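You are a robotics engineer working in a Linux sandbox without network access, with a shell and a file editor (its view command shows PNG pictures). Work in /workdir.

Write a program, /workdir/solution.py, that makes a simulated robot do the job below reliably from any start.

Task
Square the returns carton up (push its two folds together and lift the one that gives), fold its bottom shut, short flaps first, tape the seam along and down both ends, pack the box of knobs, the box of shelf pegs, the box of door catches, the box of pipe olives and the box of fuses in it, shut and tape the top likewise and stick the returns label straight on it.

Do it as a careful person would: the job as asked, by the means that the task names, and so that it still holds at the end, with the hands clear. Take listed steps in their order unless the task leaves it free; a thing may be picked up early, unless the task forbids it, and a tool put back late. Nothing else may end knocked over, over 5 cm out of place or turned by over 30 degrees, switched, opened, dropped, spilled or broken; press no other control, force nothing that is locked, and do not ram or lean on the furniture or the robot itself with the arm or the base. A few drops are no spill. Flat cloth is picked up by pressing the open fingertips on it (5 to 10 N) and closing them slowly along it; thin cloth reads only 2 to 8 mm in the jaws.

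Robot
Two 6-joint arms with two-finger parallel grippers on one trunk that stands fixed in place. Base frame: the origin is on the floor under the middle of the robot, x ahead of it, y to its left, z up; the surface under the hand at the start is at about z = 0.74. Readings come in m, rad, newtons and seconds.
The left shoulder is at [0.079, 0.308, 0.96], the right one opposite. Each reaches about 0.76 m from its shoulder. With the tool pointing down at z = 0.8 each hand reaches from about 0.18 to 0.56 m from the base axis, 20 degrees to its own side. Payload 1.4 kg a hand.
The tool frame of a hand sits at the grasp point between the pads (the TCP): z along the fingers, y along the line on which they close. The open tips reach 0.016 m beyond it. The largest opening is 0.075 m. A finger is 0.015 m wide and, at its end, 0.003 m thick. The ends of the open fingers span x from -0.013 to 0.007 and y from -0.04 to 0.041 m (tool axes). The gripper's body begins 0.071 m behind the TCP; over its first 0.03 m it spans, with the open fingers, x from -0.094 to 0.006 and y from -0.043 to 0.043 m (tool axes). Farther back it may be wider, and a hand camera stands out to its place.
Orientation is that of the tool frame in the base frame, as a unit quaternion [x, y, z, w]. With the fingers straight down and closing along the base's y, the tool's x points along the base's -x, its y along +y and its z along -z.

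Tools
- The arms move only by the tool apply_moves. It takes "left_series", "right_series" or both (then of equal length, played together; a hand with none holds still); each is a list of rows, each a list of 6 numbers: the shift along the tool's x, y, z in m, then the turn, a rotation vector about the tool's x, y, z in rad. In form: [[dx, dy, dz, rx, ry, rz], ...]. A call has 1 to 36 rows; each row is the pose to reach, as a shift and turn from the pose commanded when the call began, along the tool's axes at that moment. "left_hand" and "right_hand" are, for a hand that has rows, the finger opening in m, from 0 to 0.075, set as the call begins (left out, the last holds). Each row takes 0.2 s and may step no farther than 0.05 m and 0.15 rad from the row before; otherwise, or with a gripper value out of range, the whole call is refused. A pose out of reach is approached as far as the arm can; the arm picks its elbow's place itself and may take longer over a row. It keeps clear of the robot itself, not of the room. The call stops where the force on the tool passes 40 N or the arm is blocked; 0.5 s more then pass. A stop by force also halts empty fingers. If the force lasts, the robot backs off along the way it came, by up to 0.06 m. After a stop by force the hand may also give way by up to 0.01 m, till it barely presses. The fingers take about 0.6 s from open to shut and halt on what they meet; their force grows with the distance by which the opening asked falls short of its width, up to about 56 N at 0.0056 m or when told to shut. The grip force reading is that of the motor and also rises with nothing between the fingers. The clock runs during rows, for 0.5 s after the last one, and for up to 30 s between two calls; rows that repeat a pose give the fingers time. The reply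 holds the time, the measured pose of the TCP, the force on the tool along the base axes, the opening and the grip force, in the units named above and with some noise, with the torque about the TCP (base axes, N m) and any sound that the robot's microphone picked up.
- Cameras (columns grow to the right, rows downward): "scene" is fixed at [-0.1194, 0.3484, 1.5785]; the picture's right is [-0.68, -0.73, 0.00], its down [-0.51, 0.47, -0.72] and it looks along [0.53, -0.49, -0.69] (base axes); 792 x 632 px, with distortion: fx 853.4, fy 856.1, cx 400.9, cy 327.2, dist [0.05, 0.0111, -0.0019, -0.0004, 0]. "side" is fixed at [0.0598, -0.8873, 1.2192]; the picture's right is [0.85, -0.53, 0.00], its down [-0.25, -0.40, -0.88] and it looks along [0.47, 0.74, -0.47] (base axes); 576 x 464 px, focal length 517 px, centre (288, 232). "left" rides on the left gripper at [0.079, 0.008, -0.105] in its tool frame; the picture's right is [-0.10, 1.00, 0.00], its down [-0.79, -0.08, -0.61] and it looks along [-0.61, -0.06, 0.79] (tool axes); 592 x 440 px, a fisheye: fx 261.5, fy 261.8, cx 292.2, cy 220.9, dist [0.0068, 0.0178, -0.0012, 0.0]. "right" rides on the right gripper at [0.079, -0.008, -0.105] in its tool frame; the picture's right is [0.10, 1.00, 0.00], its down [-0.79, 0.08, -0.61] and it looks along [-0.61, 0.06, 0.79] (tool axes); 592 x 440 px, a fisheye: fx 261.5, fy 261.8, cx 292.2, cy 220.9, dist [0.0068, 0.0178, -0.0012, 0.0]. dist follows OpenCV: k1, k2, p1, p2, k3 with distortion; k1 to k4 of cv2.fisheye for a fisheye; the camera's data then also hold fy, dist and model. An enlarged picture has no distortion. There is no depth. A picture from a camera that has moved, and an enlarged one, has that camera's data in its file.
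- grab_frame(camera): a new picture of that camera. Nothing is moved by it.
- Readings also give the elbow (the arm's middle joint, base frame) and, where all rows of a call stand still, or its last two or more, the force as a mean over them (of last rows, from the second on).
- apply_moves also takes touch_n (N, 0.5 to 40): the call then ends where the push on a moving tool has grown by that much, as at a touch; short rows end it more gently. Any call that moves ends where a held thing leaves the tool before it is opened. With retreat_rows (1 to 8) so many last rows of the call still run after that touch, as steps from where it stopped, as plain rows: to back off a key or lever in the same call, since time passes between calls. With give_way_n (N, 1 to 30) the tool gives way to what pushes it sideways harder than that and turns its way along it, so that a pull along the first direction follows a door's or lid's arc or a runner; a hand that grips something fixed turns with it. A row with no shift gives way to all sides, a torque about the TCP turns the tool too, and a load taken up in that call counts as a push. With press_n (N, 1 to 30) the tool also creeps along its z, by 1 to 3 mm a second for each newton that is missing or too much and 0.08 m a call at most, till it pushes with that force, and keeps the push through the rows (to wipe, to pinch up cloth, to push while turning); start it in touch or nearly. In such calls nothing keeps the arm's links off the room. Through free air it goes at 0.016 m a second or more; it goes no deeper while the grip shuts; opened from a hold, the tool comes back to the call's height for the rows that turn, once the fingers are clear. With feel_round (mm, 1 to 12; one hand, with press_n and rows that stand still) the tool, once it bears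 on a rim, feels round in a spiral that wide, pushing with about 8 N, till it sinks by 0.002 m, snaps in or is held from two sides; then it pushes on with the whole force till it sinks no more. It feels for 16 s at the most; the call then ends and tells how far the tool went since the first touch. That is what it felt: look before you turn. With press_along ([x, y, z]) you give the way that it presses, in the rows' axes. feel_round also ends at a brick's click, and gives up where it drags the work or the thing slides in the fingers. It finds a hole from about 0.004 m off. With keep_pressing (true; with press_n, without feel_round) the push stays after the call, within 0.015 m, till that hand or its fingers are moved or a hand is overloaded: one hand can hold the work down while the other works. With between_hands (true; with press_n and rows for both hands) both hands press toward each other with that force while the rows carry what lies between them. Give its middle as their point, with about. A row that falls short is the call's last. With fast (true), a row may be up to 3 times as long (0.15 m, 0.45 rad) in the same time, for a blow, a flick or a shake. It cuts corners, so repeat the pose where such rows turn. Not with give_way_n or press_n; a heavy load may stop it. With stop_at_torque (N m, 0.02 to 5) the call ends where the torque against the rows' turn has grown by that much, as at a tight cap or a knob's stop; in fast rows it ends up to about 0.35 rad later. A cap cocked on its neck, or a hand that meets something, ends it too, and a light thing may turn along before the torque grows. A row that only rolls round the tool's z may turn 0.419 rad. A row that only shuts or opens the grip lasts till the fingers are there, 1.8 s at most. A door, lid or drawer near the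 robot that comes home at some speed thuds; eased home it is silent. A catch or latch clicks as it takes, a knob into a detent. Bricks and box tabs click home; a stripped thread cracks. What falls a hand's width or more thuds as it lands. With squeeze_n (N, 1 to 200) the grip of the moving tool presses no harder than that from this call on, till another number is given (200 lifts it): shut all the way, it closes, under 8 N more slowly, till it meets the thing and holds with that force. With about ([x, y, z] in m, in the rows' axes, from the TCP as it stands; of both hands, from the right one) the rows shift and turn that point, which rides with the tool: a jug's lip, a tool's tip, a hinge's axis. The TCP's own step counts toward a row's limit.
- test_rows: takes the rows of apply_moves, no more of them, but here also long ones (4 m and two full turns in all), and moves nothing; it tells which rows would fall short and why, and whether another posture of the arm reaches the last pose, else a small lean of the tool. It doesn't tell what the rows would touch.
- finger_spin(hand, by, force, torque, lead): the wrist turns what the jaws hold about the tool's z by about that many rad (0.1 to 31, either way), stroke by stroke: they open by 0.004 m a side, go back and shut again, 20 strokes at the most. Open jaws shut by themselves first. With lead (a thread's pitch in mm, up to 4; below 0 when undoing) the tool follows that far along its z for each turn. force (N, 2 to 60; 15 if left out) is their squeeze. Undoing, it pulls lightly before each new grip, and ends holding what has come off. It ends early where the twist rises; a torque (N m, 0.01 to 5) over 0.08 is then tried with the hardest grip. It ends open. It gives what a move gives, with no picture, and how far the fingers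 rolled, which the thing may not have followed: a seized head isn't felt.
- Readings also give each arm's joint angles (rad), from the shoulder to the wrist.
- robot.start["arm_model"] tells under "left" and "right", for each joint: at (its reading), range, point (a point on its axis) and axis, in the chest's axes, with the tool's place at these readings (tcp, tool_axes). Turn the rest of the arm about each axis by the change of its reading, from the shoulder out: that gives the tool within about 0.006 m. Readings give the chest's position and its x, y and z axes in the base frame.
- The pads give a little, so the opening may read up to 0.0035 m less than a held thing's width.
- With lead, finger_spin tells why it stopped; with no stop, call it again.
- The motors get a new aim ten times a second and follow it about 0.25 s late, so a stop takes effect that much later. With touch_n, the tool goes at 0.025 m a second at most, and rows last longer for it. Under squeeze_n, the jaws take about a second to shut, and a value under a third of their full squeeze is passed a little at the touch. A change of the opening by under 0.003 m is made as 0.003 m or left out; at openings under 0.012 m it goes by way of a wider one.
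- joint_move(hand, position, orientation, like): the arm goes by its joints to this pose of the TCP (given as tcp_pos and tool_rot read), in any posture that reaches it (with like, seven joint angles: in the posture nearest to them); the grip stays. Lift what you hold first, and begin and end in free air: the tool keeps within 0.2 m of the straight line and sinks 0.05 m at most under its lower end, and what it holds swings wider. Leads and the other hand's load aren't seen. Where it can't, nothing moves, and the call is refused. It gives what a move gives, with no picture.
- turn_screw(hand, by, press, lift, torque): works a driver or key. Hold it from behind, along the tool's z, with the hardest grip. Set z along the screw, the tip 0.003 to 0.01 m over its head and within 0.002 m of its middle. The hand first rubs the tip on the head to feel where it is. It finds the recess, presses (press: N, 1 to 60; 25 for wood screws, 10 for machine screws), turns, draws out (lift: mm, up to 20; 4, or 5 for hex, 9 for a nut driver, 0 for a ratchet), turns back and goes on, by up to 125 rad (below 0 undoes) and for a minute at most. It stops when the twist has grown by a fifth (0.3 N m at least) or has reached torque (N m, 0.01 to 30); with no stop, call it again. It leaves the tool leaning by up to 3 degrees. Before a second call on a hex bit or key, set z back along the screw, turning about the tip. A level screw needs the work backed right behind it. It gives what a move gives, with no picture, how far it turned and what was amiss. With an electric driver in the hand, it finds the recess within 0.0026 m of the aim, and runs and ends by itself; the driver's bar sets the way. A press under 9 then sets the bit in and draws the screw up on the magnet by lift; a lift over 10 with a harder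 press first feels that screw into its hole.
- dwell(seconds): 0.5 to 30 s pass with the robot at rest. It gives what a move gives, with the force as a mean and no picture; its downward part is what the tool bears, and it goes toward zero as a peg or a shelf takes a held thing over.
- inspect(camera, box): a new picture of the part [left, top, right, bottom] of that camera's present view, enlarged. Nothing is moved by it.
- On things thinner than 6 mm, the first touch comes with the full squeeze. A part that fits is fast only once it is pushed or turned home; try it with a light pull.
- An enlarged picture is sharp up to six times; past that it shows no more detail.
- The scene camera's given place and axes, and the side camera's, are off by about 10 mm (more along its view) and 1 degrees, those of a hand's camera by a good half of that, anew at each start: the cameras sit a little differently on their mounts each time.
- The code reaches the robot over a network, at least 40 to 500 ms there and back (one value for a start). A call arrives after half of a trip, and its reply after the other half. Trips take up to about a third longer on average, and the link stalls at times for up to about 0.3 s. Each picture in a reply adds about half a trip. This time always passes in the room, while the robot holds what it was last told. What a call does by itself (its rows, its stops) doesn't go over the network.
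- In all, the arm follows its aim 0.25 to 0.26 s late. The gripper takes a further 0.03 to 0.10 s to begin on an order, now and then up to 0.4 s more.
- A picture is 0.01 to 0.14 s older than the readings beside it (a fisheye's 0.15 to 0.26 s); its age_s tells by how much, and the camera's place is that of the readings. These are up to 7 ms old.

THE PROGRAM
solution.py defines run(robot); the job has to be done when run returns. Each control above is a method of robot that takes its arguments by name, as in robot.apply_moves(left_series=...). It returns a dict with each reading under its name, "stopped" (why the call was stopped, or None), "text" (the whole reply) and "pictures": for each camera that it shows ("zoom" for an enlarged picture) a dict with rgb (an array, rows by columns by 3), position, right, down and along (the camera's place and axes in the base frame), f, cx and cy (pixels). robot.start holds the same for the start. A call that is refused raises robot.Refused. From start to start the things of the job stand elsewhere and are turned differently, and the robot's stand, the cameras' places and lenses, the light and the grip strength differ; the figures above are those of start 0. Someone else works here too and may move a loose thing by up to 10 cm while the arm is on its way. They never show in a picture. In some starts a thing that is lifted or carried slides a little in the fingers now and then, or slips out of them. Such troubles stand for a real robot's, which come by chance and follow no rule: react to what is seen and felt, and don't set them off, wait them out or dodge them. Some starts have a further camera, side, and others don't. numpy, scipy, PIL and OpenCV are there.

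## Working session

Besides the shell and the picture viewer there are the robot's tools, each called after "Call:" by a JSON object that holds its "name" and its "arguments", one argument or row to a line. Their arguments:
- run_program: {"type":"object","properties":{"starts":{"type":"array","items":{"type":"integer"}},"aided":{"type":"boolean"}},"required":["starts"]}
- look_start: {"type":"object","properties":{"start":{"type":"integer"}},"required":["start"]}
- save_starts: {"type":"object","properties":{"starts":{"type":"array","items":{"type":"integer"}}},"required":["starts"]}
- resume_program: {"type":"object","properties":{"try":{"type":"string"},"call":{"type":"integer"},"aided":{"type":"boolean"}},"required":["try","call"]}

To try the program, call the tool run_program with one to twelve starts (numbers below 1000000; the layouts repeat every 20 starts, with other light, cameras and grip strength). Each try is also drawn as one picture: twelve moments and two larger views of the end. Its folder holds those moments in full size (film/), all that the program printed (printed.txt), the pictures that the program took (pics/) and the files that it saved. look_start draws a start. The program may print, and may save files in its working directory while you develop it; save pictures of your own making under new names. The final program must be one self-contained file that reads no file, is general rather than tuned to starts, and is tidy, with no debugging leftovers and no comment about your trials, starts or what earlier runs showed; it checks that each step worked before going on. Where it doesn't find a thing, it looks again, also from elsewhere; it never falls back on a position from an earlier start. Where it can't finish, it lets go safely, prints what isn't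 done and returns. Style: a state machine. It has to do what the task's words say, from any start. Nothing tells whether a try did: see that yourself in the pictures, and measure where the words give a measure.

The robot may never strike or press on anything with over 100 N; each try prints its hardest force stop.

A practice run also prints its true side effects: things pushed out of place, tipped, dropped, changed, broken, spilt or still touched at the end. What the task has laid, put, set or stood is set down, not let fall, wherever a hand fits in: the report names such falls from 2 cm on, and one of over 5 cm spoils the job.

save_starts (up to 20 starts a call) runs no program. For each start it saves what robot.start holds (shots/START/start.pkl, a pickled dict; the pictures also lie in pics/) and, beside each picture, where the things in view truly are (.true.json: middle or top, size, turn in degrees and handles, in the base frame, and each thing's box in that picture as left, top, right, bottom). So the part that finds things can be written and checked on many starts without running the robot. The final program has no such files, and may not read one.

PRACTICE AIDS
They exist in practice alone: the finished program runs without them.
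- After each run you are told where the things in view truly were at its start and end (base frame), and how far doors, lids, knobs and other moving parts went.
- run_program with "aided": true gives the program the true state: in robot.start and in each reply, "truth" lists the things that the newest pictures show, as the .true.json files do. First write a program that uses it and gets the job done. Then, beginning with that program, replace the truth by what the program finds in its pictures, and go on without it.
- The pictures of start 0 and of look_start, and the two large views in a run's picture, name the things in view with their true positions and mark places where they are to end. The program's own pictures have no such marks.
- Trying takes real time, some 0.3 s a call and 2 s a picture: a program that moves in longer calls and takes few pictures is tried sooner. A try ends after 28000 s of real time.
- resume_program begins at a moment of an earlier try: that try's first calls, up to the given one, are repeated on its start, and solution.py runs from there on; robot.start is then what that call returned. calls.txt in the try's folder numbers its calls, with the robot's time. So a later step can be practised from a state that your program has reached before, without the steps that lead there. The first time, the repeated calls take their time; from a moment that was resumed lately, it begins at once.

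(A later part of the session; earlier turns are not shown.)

```bash
cd /workdir && cat src/g_bench.py src/h_survey.py
```

```text
# ----------------------------------------------------------------------------
# What all steps share: looking, making way, picking up and putting down.
# ----------------------------------------------------------------------------
class Moved(Trouble):
    """A thing is not where it was when the step was planned."""


def best(score, why, least=0.0):
    """The index of the best of some choices, if that is good enough."""
    k = int(np.argmax(score))
    note(f"  plan {why}: {score[k]:.4f} ({int((score > least).sum())} of {len(score)})")  # DEV
    if score[k] < least:
        raise Trouble(f"the arms can't {why}")
    return k


def hovering(T, by=0.06):
    """A tool drawn off its work, half up and half back."""
    return shifted(T, times(by, unit(Z - axis(T, 2))))


def over(T, by):
    """The same, but in the plane of the jaws."""
    up = Z - times(axis(T, 1) @ Z, axis(T, 1))
    return shifted(T, times(by, unit(up - axis(T, 2))))


def gazes(target, distances):
    """Tool poses from which a hand's camera has a point in plain sight, beside the fingers."""
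    azimuth, height, roll, far = choices(rad(np.arange(0, 360, 20)), rad([28, 42, 56, 70, 84]),
                                         rad(np.arange(0, 360, 30)), distances)
    ray = aimed(azimuth, math.pi / 2 - height, roll)
    return pose(target - times(far, ray[..., 2]), ray @ rot(X, rad(-22))) @ inv(HAND_CAMERA)


class Bench(Motion):
    """The robot at its bench, and what it knows of the things there."""

    def __init__(self, robot):
        super().__init__(robot)
        self.things = {}
        self.holding = {}
        self.taken_from = {}

    @property
    def carton(self):
        return self.eyes.carton

    def whim(self, shape):
        """A little chance for the scores of some choices, so that a step that failed is tried another way."""
        tries = self.tries[self.state]
        return 0.002 * min(tries, 3) * np.random.default_rng(tries).random(shape)

    def enter(self, name, thing):
        """Notes where a thing lies."""
        self.things[name] = thing
        self.room[name] = thing.bounds()

    def screens(self, *but):
        """What may hide a thing from a camera."""
        return self.blocks((*FIXTURES, "card", "unseen", *but))

    def swept(self, hand, poses, width=0.0):
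        """The balls of an arm in all of some poses."""
        middles, radii = self.arms[hand].balls(self.arms[hand].linkage.inverse(poses.reshape(-1, 4, 4))[0], width)
        return middles.reshape(-1, 3), np.tile(radii, len(middles))

    def vantage(self, hand, target, other, distances=(0.3, 0.38, 0.46), worth=None, solid=()):
        """A pose near the present one from which to look at a point, clear of the other arm's balls.
        Where there is none, the hand's parking pose."""
        arm = self.arms[hand]
        poses = gazes(target, distances)
        room = self.rate(hand, poses, arm.width, solid=solid, held=arm.held, other=other)
        poses, room = poses[room > 0.01, 0], room[room > 0.01]
        if not len(poses):
            return PARKED[hand]
        Q = arm.linkage.inverse(poses)[0]
        score = 60 * np.minimum(room, 0.03) - 0.5 * joint_distance(Q, arm.joints) + 0.8 * axis(poses, 2) @ -Z
        score += 3 * np.minimum(SIDE[hand] * (origin(poses)[:, 1] - target[1]), 0.2)
        return poses[np.argmax(score + (worth(Q, poses) if worth else 0))]

    def approach(self, hand, poses, width=None, margin=0.025, sweep=()):
        """Takes a hand to the first of some poses. Before that, the other arm gets out of the way of all
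        of them, and of the blocks that the work will sweep through."""
        arm, idle, poses = self.arms[hand], self.arms[OTHER[hand]], poses.reshape(-1, 4, 4)
        widest, sweep = max(arm.width, width or 0), [(T, half + 0.02) for T, half in sweep]
        way = self.way(hand, poses[0], widest, None, margin / 2)
        middles, radii = self.swept(hand, poses if way is None else chained(arm.linkage.forward(way[::-3]), poses), widest)
        if gaps_of(idle.balls(), [*self.blocks(FIXTURES), *sweep], other=(middles, radii + 0.015)) < 0.01:
            aside = self.vantage(idle.hand, origin(self.carton.T), (middles, radii + 0.02), solid=sweep)
            blocked = self.ways({idle.hand: aside}, {idle.hand: idle.width}, margin) is None
            self.travel(PARKED if blocked else {idle.hand: aside})
        self.travel({hand: poses[0]}, None if width is None else {hand: width}, margin)

    def face(self, hand, points, normal, least):
        """Takes a hand's camera to where it sees some points of a surface, near enough to its normal (a cosine)."""
        def worth(Q, poses):
            eyes = origin(poses @ HAND_CAMERA)
            return 10 * (np.minimum(unit(eyes - middle) @ normal, least) - screened(eyes[:, None], points, self.carton.blocks()).mean(1))

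        middle = points.mean(0)
        self.travel({hand: self.vantage(hand, middle, self.arms[OTHER[hand]].balls(), (0.22, 0.28, 0.36), worth)})

    def stand_back(self, hands=HANDS):
        """Takes hands to where they see the carton."""
        def worth(Q, poses):
            """The arm is not to hide the carton from the scene camera."""
            middles, radii = self.arms[hand].balls(Q)
            return -2.5 * behind(origin(self.eyes.fixed["scene"].T), points, middles, radii).mean(-1)

        target, points, goals = origin(self.carton.T), corners(self.carton.blocks()[1::3] + self.carton.blocks()[::3]), {}
        for hand in hands:
            other = OTHER[hand]
            balls = self.swept(other, goals[other], OPEN) if other in goals else self.arms[other].balls()
            goals[hand] = self.vantage(hand, target, balls, worth=worth)
        self.travel(goals)

    def views(self, P, hands=HANDS):
        """New views of some points, from the fixed cameras and from the hands that face them."""
        views = [self.eyes.take(name, P) for name in self.eyes.fixed]
        for arm in map(self.arms.get, hands):
            rays = unit(at(inv(arm.linkage.camera(arm.joints)), P))
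            if np.mean((rays[:, 2] > 0.55) & (rays[:, 1] < 0.3)) > 0.15:
                views.append(self.eyes.take(arm.hand))
        return views

    def shapes(self):
        """The shapes that the carton may have come to."""
        return [self.carton]

    def watch(self, hands=HANDS):
        """Looks at the carton. Where it isn't as expected, searches for it, also in other shapes."""
        views, others = self.views(corners(self.carton.blocks()), hands), self.screens("carton")
        fit = self.eyes.fit(views, others)
        self.show("watch", views, fit)  # DEV
        if fit.share < 0.68:
            views = [self.eyes.take(name) for name in self.eyes.fixed] + [view for view in views if view.camera in HANDS]
            fit = self.seek(views, others, self.shapes(), fit)
        fit = self.unfold(views, others, fit)
        if fit.share < 0.5 or fit.count < 40:
            raise Trouble("the carton isn't seen")
        self.eyes.believe(fit)
        for view, T in zip(views, fit.cameras):
            view.T = T
        self.views_seen = views

    def seek(self, views, others, shapes, fit):
        """The best fit of the carton in any of some shapes, anywhere near."""
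        loose = carton_doubt(0.01, 0.06, 0.1, dict.fromkeys(range(4), 0.15), height=0.003)
        known = self.eyes.carton, self.eyes.cov.copy()
        for shape in shapes:
            for guess in search(views[-3:], shape, 0.14, rad(np.arange(-36, 37, 4)), 3):
                self.eyes.expect(guess, loose)
                trial = self.eyes.fit(views, others, starts=(16, 4))
                if trial.evidence > fit.evidence + 10:
                    fit, known = trial, (guess, self.eyes.cov.copy())
            if fit.share > 0.85:
                break
        self.eyes.carton, self.eyes.cov = known
        self.show("seek", views, fit)  # DEV
        return fit

    def unfold(self, views, others, fit):
        """A better fit, where one of the upper flaps stands otherwise than it was thought to."""
        met, carton = np.concatenate(fit.met), fit.thing
        for side in range(4):
            own = met[fit.part == 3 * side + 1]
            if len(own) < 6 or np.mean(own > 0.3) > 0.45:
                continue
            angles = rad(np.arange(-20, 116, 4))
            scores = [sum(evidence(Outline(view, carton.folded([side], angle), others).met(1.5)) for view in views)
                      for angle in angles]
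            carton = carton.folded([side], angles[int(np.argmax(scores))])
        if max(abs(angle - fit.thing.flaps[key]) for key, angle in carton.flaps.items()) < rad(6):
            return fit
        known = self.eyes.carton, self.eyes.cov.copy()
        self.eyes.expect(carton, carton_doubt(0.004, 0.03, 0.03, dict.fromkeys(range(4), 0.06), height=0.002))
        trial = self.eyes.fit(views, others, starts=(8, 1))
        self.show("unfold", views, trial)  # DEV
        if trial.evidence > fit.evidence + 5:
            return trial
        self.eyes.carton, self.eyes.cov = known
        return fit

    def confirm_carton(self, hands=HANDS):
        """Looks at the carton once more before touching it."""
        before = self.carton.T
        self.eyes.loosen(carton_doubt(0.003, 0.015, 0.005))
        self.watch(hands)
        distance, angle = gap(before, self.carton.T)
        if distance > 0.02 or angle > 0.15:
            raise Moved("the carton has moved")

    def find(self, name):
        """Searches the table for a thing, from one place after another."""
        thing = self.things[name]
        middle = at(thing.T, thing.heart)
        self.room.pop(name, None)
        for reach, offset in ((0.15, None), (0.2, NOWHERE), (0.7, 0.15 * Y), (0.7, -0.15 * Y)):
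            if offset is not None:
                hand = "left" if middle[1] + offset[1] > -0.1 else "right"
                self.travel({hand: self.vantage(hand, middle + offset, self.arms[OTHER[hand]].balls())})
            views = [self.eyes.take(camera) for camera in (*self.eyes.fixed, *HANDS)]
            spans = [np.clip(middle[i] + vec(-reach, reach), *limits) for i, limits in enumerate(self.table)]
            found = self.eyes.locate(thing.postures(), views, *spans, self.screens(), 0.6 if offset is None else 0.45)
            self.show("find " + name, views, self.eyes.last)  # DEV
            if found:
                return self.enter(name, found)
        self.room[name] = thing.bounds()
        raise Trouble(f"the {name} can't be found")

    def confirm(self, name, hand):
        """Looks at a thing from close by, before it is touched or after it has been put down."""
        thing = self.things[name]
        views = self.views(corners(thing.bounds()), [hand])
        fit = self.eyes.refine(thing, views, doubt(0.005, 0.1), self.screens(name), starts=(30, 4, 1))
        self.show("confirm " + name, views, fit)  # DEV
        if fit.share > 0.45 and fit.count >= 12:
            self.enter(name, fit.thing.placed(level(fit.thing.T, origin(thing.T)[2])))
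        else:
            self.find(name)
        distance, angle = gap(thing.T, self.things[name].T)
        return distance < 0.02 and angle < 0.3

    def grasp(self, hand, name, grip, opening, skew=0.0):
        """Grips a thing with the tool at a pose in the thing's frame; a skewed grip turns it into line."""
        def place():
            return self.things[name].T @ pose(R=rot(Z, skew)) @ grip

        self.approach(hand, chained(over(place(), 0.07), place()), opening)
        if not self.confirm(name, hand):
            raise Moved(f"the {name} has moved")
        thing, arm = self.things[name], self.arms[hand]
        self.taken_from.setdefault(name, thing.T)
        self.move({hand: over(place(), 0.04)})
        self.settle(hand)
        self.move({hand: place()}, speed=0.07)
        self.settle(hand)
        if norm(self.off_course(hand)) > 0.008:
            self.move({hand: over(place(), 0.05)})
            raise Trouble(f"the {hand} hand doesn't get down round the {name}")
        self.grip({hand: 0}, squeeze_n=thing.squeeze)
        across, size = np.abs(axis(grip, 1)), 2 * thing.bounds()[0][1]
        if not size[np.argmax(across)] - 0.008 < arm.width < across @ size + 0.008:
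            raise Trouble(f"the {hand} hand has missed the {name}")
        balls = thing.balls()
        arm.take(thing.weight, at(inv(grip), thing.middle), np.column_stack([at(inv(grip), balls[:, :3]), balls[:, 3]]))
        self.holding[hand] = name, grip, arm.width
        del self.room[name]

    def pick(self, hand, name, grip, opening, skew=0.0):
        self.grasp(hand, name, grip, opening, skew)
        self.move({hand: over(self.arms[hand].goal, 0.05)})
        self.check_hold(hand)

    def check_hold(self, hand):
        name, _, width = self.holding[hand]
        if self.arms[hand].width < width - 0.008:
            raise Slipped(f"the {name} has left the {hand} hand")

    def release(self, hand, place, opening):
        """Opens the hand where the thing that it holds has come to rest."""
        name = self.holding.pop(hand)[0]
        self.arms[hand].let_go()
        self.grip({hand: opening})
        self.enter(name, self.things[name].placed(place))

    def put(self, hand, place, opening):
        """Carries what a hand holds to a place on the table and leaves it there."""
        T = place @ self.holding[hand][1]
        self.approach(hand, chained(over(T, 0.05), T), margin=0.018)
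        self.check_hold(hand)
        self.move({hand: chained(raised(T, 0.02), raised(T, 0.008))})
        self.leave(hand, place, opening)

    def leave(self, hand, place, opening):
        name, grip, _ = self.holding[hand]
        self.move({hand: raised(place @ grip, -0.003)}, speed=0.04)
        self.release(hand, place, opening)
        self.move({hand: over(place @ grip, vec(0.03, 0.07))}, speed=0.15, hold=1)
        self.confirm(name, hand)

    def free_places(self, thing, places, margin, but=(), also=()):
        """At which of some places a thing stands on the table, with a margin to everything else."""
        P = at(places[:, None], spread(thing.placed(pose()).bounds()))
        foot = P[:, -25:]
        on = np.all([(foot[..., i] > low + 0.005) & (foot[..., i] < high - 0.005) for i, (low, high) in enumerate(self.table)], (0, 2))
        on[on] = off_blocks(P[on], [*self.blocks((*FIXTURES, *but)), *also]).min(1) > margin
        return on


# ----------------------------------------------------------------------------
# The survey: the flat carton shows the arms' errors, then everything else is found.
# ----------------------------------------------------------------------------
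GUN, LABEL = "tape gun", "label"
WORK_AREA = (0.1, 0.9), (-0.9, 0.45)


def step_in(profile, places, low, high):
    """Where, between two bounds, a profile rises most."""
    rise = np.correlate(np.pad(profile, 8, "edge"), np.sign(np.arange(-8, 9)), "valid")
    return float(places[np.argmax(np.where((places > low) & (places < high), rise, -np.inf))])


class Surveying(Bench):
    def survey(self):
        self.room = {**FIXTURES, "unseen": [block(pose((0.7, 0, TABLE)), 1.1, 3, 0.2), block(pose((0.9, 0, 1)), 0.56, 3, 0.6)]}
        self.find_flat_carton()
        views = self.calibrate()
        views += self.overview(vec(0.45, 0.14, TABLE), vec(0.48, -0.58, TABLE))
        views += [self.eyes.take(name) for name in self.eyes.fixed]
        for view in views[-len(self.eyes.fixed):]:
            if not self.learn_from(view) and view.camera == "scene" and len(Outline(view, self.carton).uv) > 60:
                raise Moved("the carton has moved")
        self.eyes.pin()
        del self.room["unseen"]
        self.find_table([self.eyes.aligned(view) for view in views])
        self.find_things(views)

    def find_flat_carton(self):
        for attempt in range(2):
            view = self.eyes.take("scene")
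            fits = []
            for guess in search([view], flat_carton(0.45, -0.25, -SHUT), 0.26, rad(np.arange(-49, 50, 3.5))):
                self.eyes.expect(guess, carton_doubt(0.03, 0.04, 0.003, dict.fromkeys(range(4), 0.01)))
                fits.append((self.eyes.fit([view], starts=(24, 4, 1)), guess))
            fit, guess = max(fits, key=lambda pair: pair[0].evidence)
            self.show("flat", [view], fit)  # DEV
            if fit.share > 0.65 and fit.count > 50:
                return self.eyes.believe(fit)
            self.travel(PARKED)
        raise Trouble("the carton isn't seen")

    def learn_from(self, view):
        fit = self.eyes.fit([view], starts=(100, 10, 1))
        self.show("learn", [view], fit)  # DEV
        good = fit.count > 45 and fit.share > 0.62
        if good:
            self.eyes.believe(fit)
        return good

    def calibrate(self):
        """Looks at the carton from the postures that tell most of the arms' errors."""
        views, learnt = [], dict.fromkeys(HANDS, 0)
        for turn in range(9):
            goals = {}
            for hand in HANDS[::1 if turn % 2 else -1]:
                target = origin(self.carton.T) + 0.05 * SIDE[hand] * Y
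                other = self.swept(OTHER[hand], goals[OTHER[hand]], OPEN) if goals else None
                goals[hand] = self.vantage(hand, target, other, (0.27, 0.35, 0.43), lambda Q, T: (
                    (0.5 if turn else 0.05) * self.eyes.gains(hand, Q)
                    + 20 * np.minimum(SIDE[hand] * (origin(T)[:, 1] - target[1]) - 0.02, 0)))
            self.travel(goals)
            self.robot.dwell(seconds=0.5)
            for hand in HANDS:
                views.append(self.eyes.take(hand))
                learnt[hand] += self.learn_from(views[-1])
            if min(learnt.values()) >= 5:
                return views
        raise Trouble("the hands' cameras don't make out the carton")

    def overview(self, *targets):
        """A view of a point from each hand."""
        left = self.vantage("left", targets[0], None, (0.34, 0.42), lambda Q, T: 3 * axis(T, 2) @ -Z)
        right = self.vantage("right", targets[1], self.swept("left", left, OPEN), (0.34, 0.42), lambda Q, T: 3 * axis(T, 2) @ -Z)
        self.travel({"left": left, "right": right})
        views = [self.eyes.take(hand) for hand in HANDS]
        for view in views:
            self.learn_from(view)
        return views

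    def find_table(self, views):
        """Finds the table's front edge and its ends, and the card that stands on it."""
        P = ground(*WORK_AREA, TABLE, 0.005)
        xs, ys = P[:, 0, 0], P[0, :, 1]
        wood = mosaic(views, P, WOOD)[0]
        middle = origin(self.carton.T)
        front = step_in(wood[:, np.abs(ys - middle[1]) < 0.45].mean(1), xs, 0, middle[0] - 0.02)
        across = wood[(xs > front + 0.02) & (xs < front + 0.35)].mean(0)
        self.table = (front, 0.9), (step_in(across, ys, -1, middle[1] - 0.35), step_in(-across, ys, middle[1] + 0.35, 1))
        parts, count = ndimage.label((mosaic(views, P, WHITE)[0] > 0.55) & (P[..., 0] > middle[0] + 0.1)
                                     & (np.abs(P[..., 1] - middle[1]) < 0.4))
        card = parts == 1 + np.argmax(np.bincount(parts.ravel(), minlength=2)[1:])
        wide = np.flatnonzero(card.sum(0) > 2)
        if len(wide) > 20:
            x, y = xs[card[:, wide].argmax(0)], ys[wide]
            half = len(y) // 3
            slope = np.median((x[half:] - x[:-half]) / (y[half:] - y[:-half]))
            y = y[np.abs(x - slope * y - np.median(x - slope * y)) < 0.02][[0, -1]].mean(), np.median(x - slope * y)
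            foot = lying(y[1] + slope * y[0], y[0], TABLE, -math.atan(slope))
            self.room["card"] = [block(foot @ pose(R=rot(Y, rad(12))) @ pose((0.1, 0, 0.16)), 0.2, 0.46, 0.36)]
            note("card", origin(foot).round(3), deg(-math.atan(slope)).round())  # DEV
        note("table", np.round(self.table, 3).tolist())  # DEV

    def find_things(self, views):
        middle = origin(self.carton.T)
        (front, back), (right, left) = self.table
        wanted = [(GUN, Gun(), (right, middle[1] - 0.1))] + [(name, Box(name), (middle[1], left)) for name in BOXES]
        for name, thing, across in wanted + [(LABEL, Label(), (middle[1] + 0.1, left))]:
            found = self.eyes.locate([thing], views, (front, back), across, self.blocks((*FIXTURES, "carton")))
            self.show("locate " + name, views, self.eyes.last)  # DEV
            if found:
                self.enter(name, found)
            else:
                self.things[name] = thing.placed(shifted(thing.T, vec(middle[0], np.mean(across), 0)))
        for name in [name for name in self.things if name not in self.room]:
            self.find(name)

    def enter(self, name, thing):
        if name == LABEL and axis(thing.T, 0)[0] < 0:
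            thing = thing.placed(thing.T @ pose(R=rot(Z, math.pi)))
        super().enter(name, thing)
```

```bash
cd /workdir && cat src/i_boxes.py src/m_job.py src/z_dev.py
```

```text
# ----------------------------------------------------------------------------
# The small boxes: out of the way first, into the carton later.
# ----------------------------------------------------------------------------
ANY_LEAN, UPRIGHT = rad([0, 15, 28, 37, 44, 50, 55]), rad([0, 6, 12])
BITE = 0.018

# Three boxes go side by side and two on top of them, all in the middle of the carton, where the short
# flaps don't reach. For each: its place across the carton, the box under it, and the hand's lean off the wall.
STOWAGE = {"knobs": (0.051, None, rad(12)), "shelf pegs": (-0.003, None, 0.0), "door catches": (-0.054, None, rad(-13)),
           "pipe olives": (0.044, "knobs", rad(7)), "fuses": (-0.046, "door catches", rad(-8))}


def box_grips(box, leans, lengthwise=False, skews=(0,), stretch=(0,)):
    """Tool poses in a box's frame, the skews that they are taken with, and the opening for them.
    A stretched grip takes the box nearer to its top and to the end that faces the hand."""
    yaw, lean, roll, skew, stretch = choices(vec(0, math.pi) + lengthwise * SHUT, leans, (0, math.pi), skews, stretch)
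    keep = (((lean > 0) | (roll == 0)) & ((lean > 0.7) | (stretch == 0)))[:, 0]
    back = stretch * (box.size[int(lengthwise)] / 2 - 0.012)
    p = times(box.size[2] / 2 - BITE + 0.006 * stretch + TIP[2] * np.cos(lean), Z) - times(back, heading(yaw))
    return pose(p, aimed(yaw, lean, roll))[keep], skew[keep], min(OPEN, box.size[1 - lengthwise] + 0.026)


def lean_of(T):
    return np.arccos(np.clip(-T[..., 2, 2], -1, 1))


class Boxing(Surveying):
    def rate_grips(self, hand, name, poses, opening, but=(), solid=()):
        """How well a hand can come down on a box in each of some poses."""
        return self.rate(hand, chained(hovering(poses, 0.06), poses), opening, ("table", name, *but), solid,
                         touched=self.room["table"])

    def ways_to_pick(self, hand, name, leans, plain=False):
        """The best few ways for a hand to take a box, as (score, grip, opening, skew)."""
        box, ways = self.things[name], []
        for lengthwise in (False, True)[:1 if plain or box.size[0] > 0.066 else 2]:
            grips, skews, opening = box_grips(box, leans, lengthwise, rad([0, -12, 12] + [-24, 24] * (not lengthwise)), (0, 0.5, 1))
            room = self.rate_grips(hand, name, box.T @ pose(R=rot(Z, skews)) @ grips, opening)
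            cost = lean_of(grips) + 3 * np.abs(skews) + 3 * lengthwise + 60 * norm(origin(grips)[..., :2])
            score = np.minimum(room, 0.012) - 0.003 * cost[:, 0] + self.whim(len(room))
            ways += [(score[k], grips[k, 0], opening, skews[k, 0]) for k in np.flatnonzero(room > 0.001)]
        return sorted(ways, key=lambda way: -way[0])

    def reach_of(self, hand, name, places, leans, **room):
        """How well a hand could take a box from each of some places."""
        grips, _, opening = box_grips(self.things[name], leans)
        poses = (places[:, None, None] @ grips).reshape(-1, 1, 4, 4)
        return self.rate_grips(hand, name, poses, opening, **room).reshape(len(places), len(grips)).max(1)

    def spots(self, name, margin, but, also=()):
        """Free places on the table for a box."""
        box, ((front, _), (right, left)) = self.things[name], self.table
        x, y, yaw = choices(np.arange(front + 0.03, 0.7, 0.02), np.arange(max(right, -0.6), left, 0.02), rad(np.arange(0, 180, 30)))
        places = lying(x, y, origin(box.T)[2], yaw)[:, 0]
        gun = [(T, half + 0.04) for T, half in self.room[GUN]]
        places = places[self.free_places(box, places, margin, but, [*also, *gun])]
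        return np.random.default_rng(0).permutation(places)[:900]

    def ranks(self, name, places, **room):
        """For a box at each of some places: 3 if the right hand can take it upright, 2 if it can by leaning,
        1 if only the left hand can, else 0."""
        ranks = np.zeros(len(places))
        for rank, hand, leans in ((3, "right", UPRIGHT[:2]), (2, "right", ANY_LEAN[1:]), (1, "left", ANY_LEAN)):
            left = np.flatnonzero(ranks == 0)
            ranks[left[self.reach_of(hand, name, places[left], leans, **room) > 0.004]] = rank
        return ranks

    def plan_shuttle(self, name, places, worth):
        """The best way to take a box to one of some places with one hand, as (score, hand, way, place)."""
        places, worth = places[worth > 0], worth[worth > 0] - 0.01 * gap(places[worth > 0], self.things[name].T)[0]
        places, worth = np.concatenate([places, places @ pose(R=rot(Z, math.pi))]), np.tile(worth, 2)
        plans = [(-1, None, None, None)]
        for hand in HANDS * bool(len(places)):
            for way in self.ways_to_pick(hand, name, ANY_LEAN)[:8]:
                room = self.rate_grips(hand, name, (places @ way[1])[:, None], way[2])
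                score = np.where(room > 0.003, way[0] + np.minimum(room, 0.015) + worth + 0.1, -1)
                plans.append((score.max(), hand, way, places[np.argmax(score)]))
        return max(plans, key=lambda plan: plan[0])

    def shuttle(self, name, plan):
        _, hand, (_, grip, opening, skew), place = plan
        note(f"  shuttle {name} by {hand} lean {deg(lean_of(grip)):.0f} skew {deg(skew):.0f} to", origin(place).round(3), deg(yaw_of(axis(place, 0))).round())  # DEV
        self.pick(hand, name, grip, opening, skew)
        self.put(hand, place, opening)

    def loose_boxes(self):
        return [name for name in BOXES if name in self.room]

    def make_room(self, zone, opened, but=()):
        """Moves the boxes out of some blocks, to where they can be taken while the open carton stands as given."""
        def in_the_way(name):
            later = self.ranks(name, self.things[name].T[None], but=["carton", *BOXES], solid=opened.blocks())
            return off_blocks(spread(self.room[name]), zone).min() < 0.004 or not later[0]

        for _ in range(2 * len(BOXES)):
            waiting = [name for name in self.loose_boxes() if name not in but and in_the_way(name)]
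            if not waiting:
                return
            for margin, name in [(margin, name) for margin in (0.028, 0.016) for name in waiting]:
                places = self.spots(name, margin, [name], zone)
                ranks = self.ranks(name, places, but=["carton"], solid=opened.blocks())
                plan = self.plan_shuttle(name, places, 0.01 * ranks)
                if plan[0] > 0:
                    self.shuttle(name, plan)
                    break
            else:
                zone = zone + [block(self.things[name].T, 0.28, 0.28, 0.2) for name in waiting]
        raise Trouble(f"there is no way to move the {waiting[0]} aside")

    def slot(self, name):
        """Where a box is to lie, in the carton's frame."""
        across, under, _ = STOWAGE[name]
        floor = BOARD / 2 - HINGE[0] + (self.things[under].size[2] if under else 0)
        return pose((0, across, floor + self.things[name].size[2] / 2))

    def load(self):
        """The blocks of the boxes that are in the carton."""
        return [block(self.carton.T @ T, *self.things[name].size) for name, T in self.packed.items()]

    def lowering(self, name, grip):
        """Tool poses from over the flaps down to a box's place, for the box lying either way round."""
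        across, _, lean = STOWAGE[name]
        size, slot = self.things[name].size, self.slot(name)
        half, pitch = choices((0, math.pi), np.linspace(-0.21, 0.21, 8 - 1))
        sink = np.array([0, 0.55, 0.8, 1])
        lift = (size[1] * abs(math.sin(lean)) + size[0] * np.abs(np.sin(pitch))) / 2
        top = HINGE[1] + FLAP + size[2] / 2 + 0.022
        p = vec(0, np.interp(sink, (0, 0.55, 1), (0.3, 0.6, 1)) * across, top + sink * (origin(slot)[2] + lift - top))
        R = rot(X, lean * np.interp(sink, (0, 0.55, 1), (0, 0.45, 1))) @ rot(Y, pitch) @ rot(Z, half)
        return self.carton.T @ pose(p, R) @ grip, np.abs(pitch[:, 0])

    def plan_packing(self, name, ways):
        """The best of some ways to take a box such that the right hand can set it in the carton, or None."""
        plans = []
        for way in ways:
            poses, pitch = self.lowering(name, way[1])
            room = self.rate("right", poses, self.things[name].size[1], gripped=self.carton.blocks(), but=["carton"])
            score = np.where(room > -0.008, way[0] + np.minimum(room, 0.005) - 0.03 * pitch + 0.1, -1)
            plans.append((score.max(), way, int(np.argmax(score)), room[np.argmax(score)]))
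        plan = max(plans, key=lambda plan: plan[0], default=(-1,))
        note("  packing", name, round(plan[0], 4), plan[2:])  # DEV
        return plan[1:3] if plan[0] > 0 else None

    def relay(self, name):
        """Brings a box to where the right hand can take it upright, or at least take it at all."""
        places = self.spots(name, 0.025, [name], [(T, half + 0.02) for T, half in self.room["carton"]])
        ranks = self.ranks(name, places)
        near = norm(origin(places) - SHOULDER["right"])
        within_reach = bool(self.ways_to_pick("right", name, ANY_LEAN))
        plan = self.plan_shuttle(name, places, (ranks > 1 + within_reach) * (0.03 * ranks - 0.05 * np.abs(near - 0.46)))
        if plan[0] > 0:
            self.shuttle(name, plan)
        else:
            self.make_room([block(self.things[name].T, 0.28, 0.28, 0.2)], self.carton, [name])

    def pack(self, name):
        """Sets one box in its place in the carton."""
        for relays in range(4):
            plan = self.plan_packing(name, self.ways_to_pick("right", name, UPRIGHT, plain=True))
            if plan is not None:
                break
            if relays == 3:
                raise Trouble(f"the right hand can't pack the {name}")
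            self.relay(name)
        (_, grip, opening, skew), k = plan
        self.pick("right", name, grip, opening, skew)
        self.approach("right", self.lowering(name, grip)[0][k], margin=0.018)
        self.confirm_carton()
        self.check_hold("right")
        poses, width = self.lowering(name, grip)[0][k], self.things[name].size[1]
        self.move({"right": chained(poses[:3], between(poses[2], poses[3], 0.6))})
        self.settle("right")
        self.move({"right": raised(poses[3], -0.003)}, speed=0.04, hold=1)
        short = origin(self.arms["right"].now)[2] - origin(poses[3])[2]
        note(f"  {name} short by {short:.4f}")  # DEV
        if short > 0.016:
            self.move({"right": poses[::-1]})
            raise Trouble(f"the {name} has met something in the carton")
        self.release("right", self.carton.T @ self.slot(name), width + 0.007)
        del self.room[name]
        self.packed[name] = self.slot(name)
        self.move({"right": chained(backed(poses[3], 0.025), poses[1::-1])})
        self.check_packed(name)

    def look_inside(self, box):
        """A view of the place in the carton where a box should lie, and what may hide it there."""
        self.face("right", corners(box.blocks())[1::2], Z, 0.97)
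        return [self.eyes.take("right")], [*self.carton.blocks(), *self.load()]

    def check_packed(self, name):
        """Sees how a box has come to lie in the carton."""
        box = self.things[name].placed(self.carton.T @ self.packed.pop(name))
        views, hiding = self.look_inside(box)
        fit = self.eyes.refine(box, views, doubt(0.005, 0.08, 0.003, 0.03), hiding, starts=(16, 1))
        self.show(f"packed {name}", views, fit)  # DEV
        self.packed[name] = inv(self.carton.T) @ (fit.thing.T if fit.share > 0.4 else box.T)
        if fit.share < 0.15:
            self.find(name)

    def find(self, name):
        """A box that isn't on the table, and was last over the carton, has gone into it."""
        x, y, _ = at(inv(self.carton.T), origin(self.things[name].T))
        try:
            super().find(name)
            self.packed.pop(name, None)
        except Trouble:
            if name not in BOXES or self.state is not State.PACK or max(abs(x) - LENGTH / 2, abs(y) - WIDTH / 2) > 0.03:
                raise
            del self.room[name]
            self.packed.setdefault(name, self.slot(name))


# ----------------------------------------------------------------------------
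# The job.
# ----------------------------------------------------------------------------
class State(enum.IntEnum):
    (SURVEY, CLEAR, SQUARE, STAND, BOTTOM_SHORT, BOTTOM_LONG, BOTTOM_TAPE, TURN, PACK,
     TOP_SHORT, TOP_LONG, TOP_TAPE, STOW, PEEL, LAY, PRESS, DONE) = range(17)


AIMS = ("find the things", "make room for the carton", "square the carton up", "stand it on end",
        "fold the bottom's short flaps", "fold the bottom's long flaps", "tape the bottom", "turn the carton over",
        "pack the boxes", "fold the top's short flaps", "fold the top's long flaps", "tape the top",
        "put the tape gun back", "peel the label off", "lay it on the carton", "press it on")
TRIES = 5


class Job(Labelling):
    """Each state's step returns the state to go to, or None for the next one. A step that meets trouble is
    backed out of and tried again from what is seen then."""

    def __init__(self, robot):
        super().__init__(robot)
        self.state = State.SURVEY
        self.tries = dict.fromkeys(State, 0)
        self.packed = {}
        self.label_is, self.label_plan = "fed", None

    @property
    def site(self):
        return self.top_site if self.state >= State.TURN else self.bottom_site

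    def steps(self):
        return {State.SURVEY: self.survey, State.CLEAR: self.clear, State.SQUARE: self.square, State.STAND: self.stand,
                State.BOTTOM_SHORT: self.fold_short, State.BOTTOM_LONG: self.fold_long, State.BOTTOM_TAPE: self.seal,
                State.TURN: self.turn, State.PACK: self.pack_next,
                State.TOP_SHORT: self.fold_short, State.TOP_LONG: self.fold_long, State.TOP_TAPE: self.seal,
                State.STOW: self.stow_gun, State.PEEL: self.peel_label, State.LAY: self.lay_label, State.PRESS: self.press_label}

    def run(self):
        while self.state is not State.DONE:
            if self.checkpoint(): return  # DEV
            try:
                self.state = self.steps()[self.state]() or State(self.state + 1)
            except (Trouble, self.robot.Refused) as trouble:
                print(f"While trying to {AIMS[self.state]}: {trouble}.")
                note("!!! TROUBLE", self.state.name, trouble)  # DEV
                self.tries[self.state] += 1
                self.recover()
                if self.tries[self.state] >= TRIES:
                    return print("Not done:", "; ".join(AIMS[self.state:]) + ".")
                self.state = self.fall_back()
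        self.checkpoint()  # DEV
        print("The carton is packed, taped and labelled.")

    def fall_back(self):
        """The state that suits the carton as it is seen after some trouble."""
        if self.state in (State.SQUARE, State.STAND) and self.carton.corner < rad(45):
            return State.CLEAR
        if self.state in (State.STAND, State.BOTTOM_SHORT, State.BOTTOM_LONG):
            return max(self.state, State.BOTTOM_SHORT) if self.on_end() else State.STAND
        if self.state >= State.PEEL:
            return {"fed": State.PEEL, "held": State.LAY, "laid": State.PRESS}[self.label_is]
        return self.state

    def clear(self):
        self.bottom_site, self.top_site = self.choose_site(BOTTOM_SITES, 0.16), self.choose_site(TOP_SITES, 0.1)
        self.make_room(self.keep_out(), open_carton(self.top_site))

    def seal(self):
        self.tape()
        if not self.check_tape():
            if self.tries[self.state] < 2:
                raise Trouble("the tape has gaps")
            print("The tape may still have gaps.")

    def turn(self):
        if self.least(LONG) > 70:
            self.eyes.expect(self.carton.folded(range(4), SHUT).upended(), carton_doubt(0.003, 0.015))
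        if not self.on_end():
            self.turn_over()
        if not self.on_end():
            raise Trouble("the carton isn't upright")

    def pack_next(self):
        waiting = [name for name in BOXES if name not in self.packed]
        if waiting:
            self.centre()
            self.pack(waiting[0])
            return State.PACK

    def recover(self):
        """Takes the load off both hands, sets down what they hold, stands back and looks."""
        for step in (self.ease_off, self.set_down, self.look_again):
            try:
                step()
            except (Trouble, self.robot.Refused) as trouble:
                note("!!! in recovery", step.__name__, trouble)  # DEV
                print(f"While backing off: {trouble}.")

    def ease_off(self):
        self.move({hand: arm.now for hand, arm in self.arms.items()})
        empty = [hand for hand in HANDS if hand not in self.holding and not (hand == "left" and self.label_is == "held")]
        self.grip({hand: max(self.arms[hand].width, 0.03) for hand in empty if self.arms[hand].width > 0.0009} or {"left": self.arms["left"].width})
        for hand, arm in self.arms.items():
            if gaps_of(arm.balls(), self.blocks()) < 0.02:
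                ways = chained(backed(arm.now, 0.05), hovering(arm.now, 0.06), raised(arm.now, 0.06))[:, None]
                self.move({hand: ways[np.argmax(self.rate(hand, ways, arm.width, held=arm.held))]})

    def set_down(self):
        for hand, (name, grip, width) in list(self.holding.items()):
            if self.arms[hand].width < width - 0.008:
                del self.holding[hand]
                self.arms[hand].let_go()
                self.things[name] = self.things[name].placed(level(self.arms[hand].now @ inv(grip), origin(self.things[name].T)[2]))
                self.find(name)
            else:
                self.put(hand, self.things[name].T, min(OPEN, width + 0.024))

    def look_again(self):
        if self.state is not State.SURVEY:
            self.eyes.loosen(carton_doubt(0.008, 0.06, 0.04, dict.fromkeys(range(4), 0.1)))
            self.stand_back()
            self.watch()


def run(robot):
    Job(robot).run()


# ---- development only -------------------------------------------------------
np.set_printoptions(suppress=True, linewidth=200)
def dev_start():
    m = re.search(r"start(\d+)", os.getcwd()); return int(m.group(1)) if m else -1
def plain(o):
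    if isinstance(o, enum.Enum): return ("@enum", o.name)
    if isinstance(o, dict): return ("@dict", [(plain(k), plain(v)) for k, v in o.items()])
    if isinstance(o, (list, tuple)): return ("@list" if isinstance(o, list) else "@tuple", [plain(v) for v in o])
    if globals().get(type(o).__name__) is type(o) and type(o).__name__ != "Rotation":
        return ("@obj", type(o).__name__, {k: plain(v) for k, v in o.__dict__.items() if k not in ("robot", "motion", "tone", "rgb", "views_seen", "reply", "last", "truth") and not (k == "arms" and isinstance(o, Eyes))})
    return o
def unplain(o):
    if not isinstance(o, tuple): return o
    if o[0] == "@enum": return State[o[1].replace("LABEL", "PEEL")]
    if o[0] == "@dict": return {unplain(k): unplain(v) for k, v in o[1]}
    if o[0] == "@obj":
        x = object.__new__(globals()[o[1]]); x.__dict__.update({k: unplain(v) for k, v in o[2].items()}); return x
    return (list if o[0] == "@list" else tuple)(unplain(v) for v in o[1])
def dev_truth(self):
    T = getattr(self.eyes, "truth", {})
    c = T.get("returns carton")
    if not c: return ""
    return f" TRUE {c['centre']} yaw {c['yaw']} tilt {c['tilt']} " + " ".join("".join(w[0] for w in n.split()[2:]) + f"={t['now']:.0f}" for n, t in T.items() if "now" in t and "carton" in n and abs(t["now"]) > 3)
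def show(self, label, views, fit):
    if fit is None: return note(f"  see {label}: nothing")
    t = fit.thing
    s = f"  see {label} [{self.calls()}] {'+'.join(v.camera[:2] for v in views)} share {fit.share:.2f} n {fit.count} " + "/".join(f"{(m > 0.3).mean():.2f}" if len(m) else "-" for m in fit.met)
    if isinstance(t, Carton):
        s += f" p {origin(t.T).round(3)} wall {origin(t.wall(3)).round(3)} yaw {deg(yaw_of(axis(t.T, 0))):.1f} up {axis(t.T, 2)[2]:.2f} corner {deg(t.corner):.0f} flaps {[round(deg(t.flaps[1, k])) for k in range(4)]}" + ("" if label in ("learn", "flat") else dev_truth(self))
    else:
        s += f" p {at(t.T, GUN_MIDDLE if isinstance(t, Gun) else NOWHERE).round(3)} yaw {deg(yaw_of(axis(t.T, 0))):.1f}"
        for n, k in getattr(self.eyes, "truth", {}).items():
            if n.split()[-1] in label.split() and "carton" not in n: s += f" TRUE {k.get('centre')} {k.get('yaw')} {k.get('tilt')}"
    note(s)
    os.makedirs("see", exist_ok=True)
    name = f"see/{self.calls():04d}_{len(os.listdir('see')):03d}_{label.split(' shown')[0].replace(' ', '_')}"
    shown = [v for v in views if True][-4:] if len(views) != len(fit.cameras) else views
    ims = []
    for v in views[:16]:
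        match = [T for T in fit.cameras if gap(T, v.T)[0] < 0.06 and gap(T, v.T)[1] < 0.25]
        if not match: continue
        T0, v.T = v.T, min(match, key=lambda T: gap(T, v.T)[0] + gap(T, v.T)[1])
        im = v.rgb.copy(); O = Outline(v, t, self.screens("carton") if isinstance(t, Carton) else (), spacing=6)
        for p, k in zip(O.uv, O.met()): cv2.circle(im, tuple((p * 16).astype(int)), 18, (0, 255, 0) if k > 0.3 else (255, 0, 255), -1, cv2.LINE_AA, 4)
        v.T = T0
        ims.append(cv2.resize(im, (528, 420), interpolation=cv2.INTER_AREA))
    if ims: cv2.imwrite(name + ".jpg", np.hstack(ims[:4])[:, :, ::-1])
    if len(views) <= 4:
        with open(name + ".pkl", "wb") as f:
            pickle.dump({"job": plain(self), "views": plain(views), "fit": plain(t), "images": [cv2.imencode(".jpg", v.rgb, [cv2.IMWRITE_JPEG_QUALITY, 97, cv2.IMWRITE_JPEG_SAMPLING_FACTOR, cv2.IMWRITE_JPEG_SAMPLING_FACTOR_444])[1] for v in views]}, f)
def checkpoint(self):
    t = getattr(self, "reply", self.robot.start)["time_s"]
    note(f"=== {self.state.name} call {self.calls()} t={t:.1f} real {time.time() - T_REAL:.0f}")
    with open(f"cp_{self.calls():04d}_{self.state.name}.pkl", "wb") as f: pickle.dump({"t": t, "call": self.calls(), "job": plain(self)}, f)
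    return self.state.name in STOP
Job.show, Job.checkpoint = show, checkpoint
T_REAL = time.time()
def revive(data, robot):
    job = unplain(data); job.robot = robot; job.eyes.motion, job.eyes.arms = job, job.arms
    return job
def run(robot):
    import traceback
    robot.no_side = dev_start() // 20 % 2 == 1 and NO_SIDE
    job = None
    if robot.start["time_s"] > 0:
        found = []
        for f in glob.glob(f"/workdir/runs/{RESUME}*_start{dev_start()}/cp_*.pkl"):
            call = int(os.path.basename(f).split("_")[1])
            try: t = [float(l.split()[1]) for l in open(os.path.dirname(f) + "/calls.txt") if l.split()[0] == str(call)]
            except OSError: continue
            if t and abs(t[0] - robot.start["time_s"]) < 2.5: found.append(f)
        f = max(found); d = pickle.load(open(f, "rb"))
        job = revive(d["job"], robot); job.base = d["call"]; job.tries = dict.fromkeys(State, 0); note("resumed", f)
    else: job = Job(robot)
    try: (EXPERIMENT or Job.run)(job)
    except Exception: note("!!! CRASH", traceback.format_exc()); raise
STOP, NO_SIDE, EXPERIMENT, RESUME = (), True, None, ""
```

```bash
cd /workdir && cat rv.py mock.py allmock.sh mk.sh tv.sh
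```

```text
"""review helpers: from rv import *; job,views,fit=see('051',5,'0036')"""
import sys,os,glob,pickle
sys.path.insert(0,'/workdir')
exec(''.join(open(f).read() for f in sorted(glob.glob('/workdir/src/*.py'))))
def note(*a): print(*a)
class R0:
    Refused=Exception
def rundir(run,start): return glob.glob(f'/workdir/runs/{run}*_start{start}')[0]
def see(run,start,call,k=0):
    f=sorted(glob.glob(f'{rundir(run,start)}/see/{int(call):04d}_*.pkl'))[k]
    d=pickle.load(open(f,'rb'));job=revive(d['job'],R0());views=unplain(d['views'])
    for v,im in zip(views,d['images']):
        v.rgb=cv2.imdecode(im,1);v.tone=np.log(cv2.GaussianBlur(v.rgb.astype(np.float32),(0,0),0.7)+8)@TONES
    return job,views,unplain(d['fit'])
def cp(run,start,call): return revive(pickle.load(open(glob.glob(f'{rundir(run,start)}/cp_{int(call):04d}_*')[0],'rb'))['job'],R0())
def tile(ims,cols,w=520,out='/workdir/tmp/a.png'):
    ims=[cv2.resize(i,(w,int(w*ims[0].shape[0]/ims[0].shape[1])),interpolation=cv2.INTER_AREA if i.shape[1]>w else cv2.INTER_CUBIC) for i in ims]
    ims+=[0*ims[0]]*(-len(ims)%cols)
    cv2.imwrite(out,np.vstack([np.hstack(ims[i:i+cols]) for i in range(0,len(ims),cols)])[:,:,::-1])
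def mark(im,uv,c=(0,255,0),s=1,o=(0,0),r=2):
    for p in np.reshape(uv,(-1,2)): cv2.circle(im,tuple((((p-o+0.5)*s-0.5)*16).astype(int).tolist()),int(16*r),c,-1,cv2.LINE_AA,4)
def pic(run,start,call):
    d=rundir(run,start);calls=[int(l.split()[0]) for l in open(d+'/calls.txt') if 'grab_frame' in l or 'inspect' in l]
    fs=sorted(glob.glob(d+'/pics/*.png'),key=lambda f:int(os.path.basename(f).split('_')[0]))[-len(calls):]
    return cv2.imread(fs[calls.index(call)])[:,:,::-1].copy()
"""Planning dry run with fake vision: python3 mock.py START... (uses src/)"""
import sys,os,glob,time,traceback
sys.path.insert(0,'/workdir')
import devlib as D
exec(''.join(open(f).read() for f in sorted(glob.glob('/workdir/src/*.py'))))
LEFT=[.33,.23,.31,.33,.28,.32,.27,.39,.29,.37,.32,.42,.22,.37,.28,.32,.32,.40,.33,.32]
class Refused(Exception): pass
class Robot:
    Refused=Refused
    def __init__(s,i): s.start=D.start(i);s._n=1;s.t=0;s.pics=0
    def dwell(s,seconds): s.t+=seconds
    def apply_moves(s,**k):
        n=max(len(k.get(h+'_series',[])) for h in HANDS);assert 0<n<=36;s._n+=1;s.t+=0.2*n+0.8
        for h in HANDS:
            if h+'_hand' in k:
                w=k[h+'_hand'];assert 0<=w<=0.075;s.job.arms[h].width=w if w>0 else s.job.between
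        return {'stopped':None,'time_s':s.t}
class Mock(Job):
    between=0.0004
    def read(s,r):
        s.reply=r
        for a in s.arms.values():
            a.readings=(a.meant+a.linkage.give*a.sent)/(1+a.linkage.give)
            spare=np.minimum(a.meant-JOINT_LOW,JOINT_HIGH-a.meant).min()
            if spare<0.0: note('!!! limit',a.hand,a.meant.round(2))
        s.heard+=['snap','rip']
        return r
    def move(s,paths,*a,**k):
        for h,p in paths.items():
            P=p.poses if isinstance(p,Path) else np.reshape(p,(-1,4,4));m=s.arms[h].linkage.inverse(P)[1].min()
            if m<0.0: note('!!! REACH',h,round(m,2),traceback.extract_stack()[-2].name,traceback.extract_stack()[-2].lineno)
        return Job.move(s,paths,*a,**k)
    def trace(s,*a): pass
    def show(s,*a): pass
    def checkpoint(s):
        note(f'=== {s.state.name} t={s.robot.t:.0f} calls {s.robot._n} pics {s.robot.pics} cpu {time.time()-s.t0:.0f}');return s.state.name in STOP
    def survey(s):
        T=D.truth(s.i);c=T['returns carton'];R=rot(Z,rad(c['yaw']))@rot(X,SHUT)
        s.eyes.expect(Carton(pose(vec(*c['centre'][:2],0.7436)+R@heading(FLAT)*0.085,R),FLAT),np.zeros(15))
        g=GUNS[s.i];front=g['table'][0][0];left=LEFT[s.i]
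        s.table=(front,0.9),(left-1.18,left)
        s.room['card']=g['card'] or [block(lying(front+0.45,-0.38,TABLE,0)@pose(R=rot(Y,rad(12)))@pose((0.1,0,0.16)),0.2,0.46,0.36)]
        for n in BOXES:
            t=T['box of '+n];s.enter(n,Box(n).placed(lying(*t['centre'],rad(t['yaw']))))
        t=T['returns label'];s.enter(LABEL,Label().placed(lying(*t['centre'],rad(t['yaw']+90))))
        s.enter(GUN,Gun().placed(g['gun']));s.robot.t+=45;s.robot.pics+=18
    def watch(s,hands=HANDS,shapes=None): s.robot.pics+=3
    def confirm(s,n,h): s.robot.pics+=3;return True
    def grasp(s,hand,name,grip,*a):
        s.between=np.abs(axis(grip,1))@(2*s.things[name].bounds()[0][1]);Job.grasp(s,hand,name,grip,*a);s.between=0.0004
    def pinch(s,h): s.between=0.003;Job.pinch(s,h);s.between=0.0004
    def check_packed(s,n): s.look_inside.__func__ and s.face('right',corners(s.things[n].placed(s.carton.T@s.packed[n]).blocks())[1::2],Z,0.97);s.robot.pics+=1
    def gauge_gun(s): s.robot.pics+=3
    def check_tape(s):
        for h,p,n in(('right',vec(0,0,LID),Z),('right',vec(END,0,0.03),X),('left',vec(-END,0,0.03),-X)): s.face(h,at(s.carton.T,p)[None],along(s.carton.T,n),0.7)
        return True
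    def check_label(s,side): pass
    def gauge_label(s):
        s.face("right", at(s.label_place(s.label_plan[1]), vec((-0.03, 0.01, 0.05), 0, 0.06)), Z, 0.92);s.arms['left'].let_go()
        e=origin(s.arms['right'].goal@HAND_CAMERA)-origin(s.label_place(s.label_plan[1]));note('  label eye',norm(e).round(2),unit(e)[2].round(2));return pose()
    def recover(s):
        tb=traceback.extract_tb(sys.exc_info()[2]);print(' > '.join(f.name for f in tb[1:]));pickle.dump(plain(s),open('fail.pkl','wb'))
        s.tries[s.state]=99
GUNS=pickle.load(open('/workdir/tmp/guns.pkl','rb'))
TRIES=4
def main():
    STOP=os.environ.get('STOP','').split()
    for i in map(int,sys.argv[1:]):
        os.makedirs(f'/workdir/tmp/mock/{i}',exist_ok=True);os.chdir(f'/workdir/tmp/mock/{i}');os.system('rm -f trace.txt')
        r=Robot(i);j=Mock(r);r.job=j;j.i=i;j.t0=time.time();print(i,end=' ')
        try: j.run()
        except Exception: print(traceback.format_exc()[-600:])
        import resource;print('   mem',resource.getrusage(0).ru_maxrss//1000) if i%10==9 else 0;sys.stdout.flush()

def plot(j,extra=(),S=520):
    im=np.full((int(.75*S),int(1.0*S),3),255,np.uint8)
    def px(P): return np.stack([(0.45-P[...,1])*S,(0.85-P[...,0])*S],-1).round().astype(np.int32)
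    def poly(b,c,fill=False):
        h=cv2.convexHull(px(corners([b])))
        cv2.fillConvexPoly(im,h,c) if fill else cv2.polylines(im,[h],True,c,1,cv2.LINE_AA)
    (f,_),(r,l)=j.table;poly(block(pose(((f+.9)/2,(r+l)/2,0)),.9-f,l-r,1),(225,240,250),True)
    for h in HANDS: cv2.circle(im,tuple(px(SHOULDER[h]).tolist()),int(.48*S),(170,170,170),1)
    col={'knobs':(160,0,130),'shelf pegs':(0,150,0),'door catches':(0,120,255),'pipe olives':(220,80,0),'fuses':(0,200,220)}
    for n,B in j.room.items():
        if n in FIXTURES: continue
        for b in B: poly(b,col.get(n,(80,80,80)),n in col)
    for b,c in extra: poly(b,c)
    cv2.putText(im,str(j.i),(5,20),0,.7,(0,0,0),2);return im
if __name__=='__main__': main()
#!/bin/bash
cd /workdir; export OMP_NUM_THREADS=1 OPENBLAS_NUM_THREADS=1
(python3 mock.py $(seq 0 9) > tmp/s_a.txt 2>&1 & python3 mock.py $(seq 10 19) > tmp/s_b.txt 2>&1; wait); cat tmp/s_a.txt tmp/s_b.txt | grep -v "^Not done" | cut -c1-200
#!/bin/bash
# mk.sh ['python lines to append']  -> solution.py = library + dev helpers + settings
cd /workdir; cat src/*.py > solution.py; printf '%s\n' "$@" >> solution.py; python3 -m py_compile solution.py
#!/bin/bash
# tv.sh RUN START PATTERN [before] [after] [nth] : trace lines round a pattern
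f=$(ls -d /workdir/runs/${1}*_start$2)/trace.txt
n=$(grep -n -- "$3" $f | sed -n "${6:-1}p" | cut -d: -f1); sed -n "$((n-${4:-10}>0?n-${4:-10}:1)),$((n+${5:-5}))p" $f | grep -v "plan get" | sed 's/^ *//' | cut -c1-${W:-190}
```

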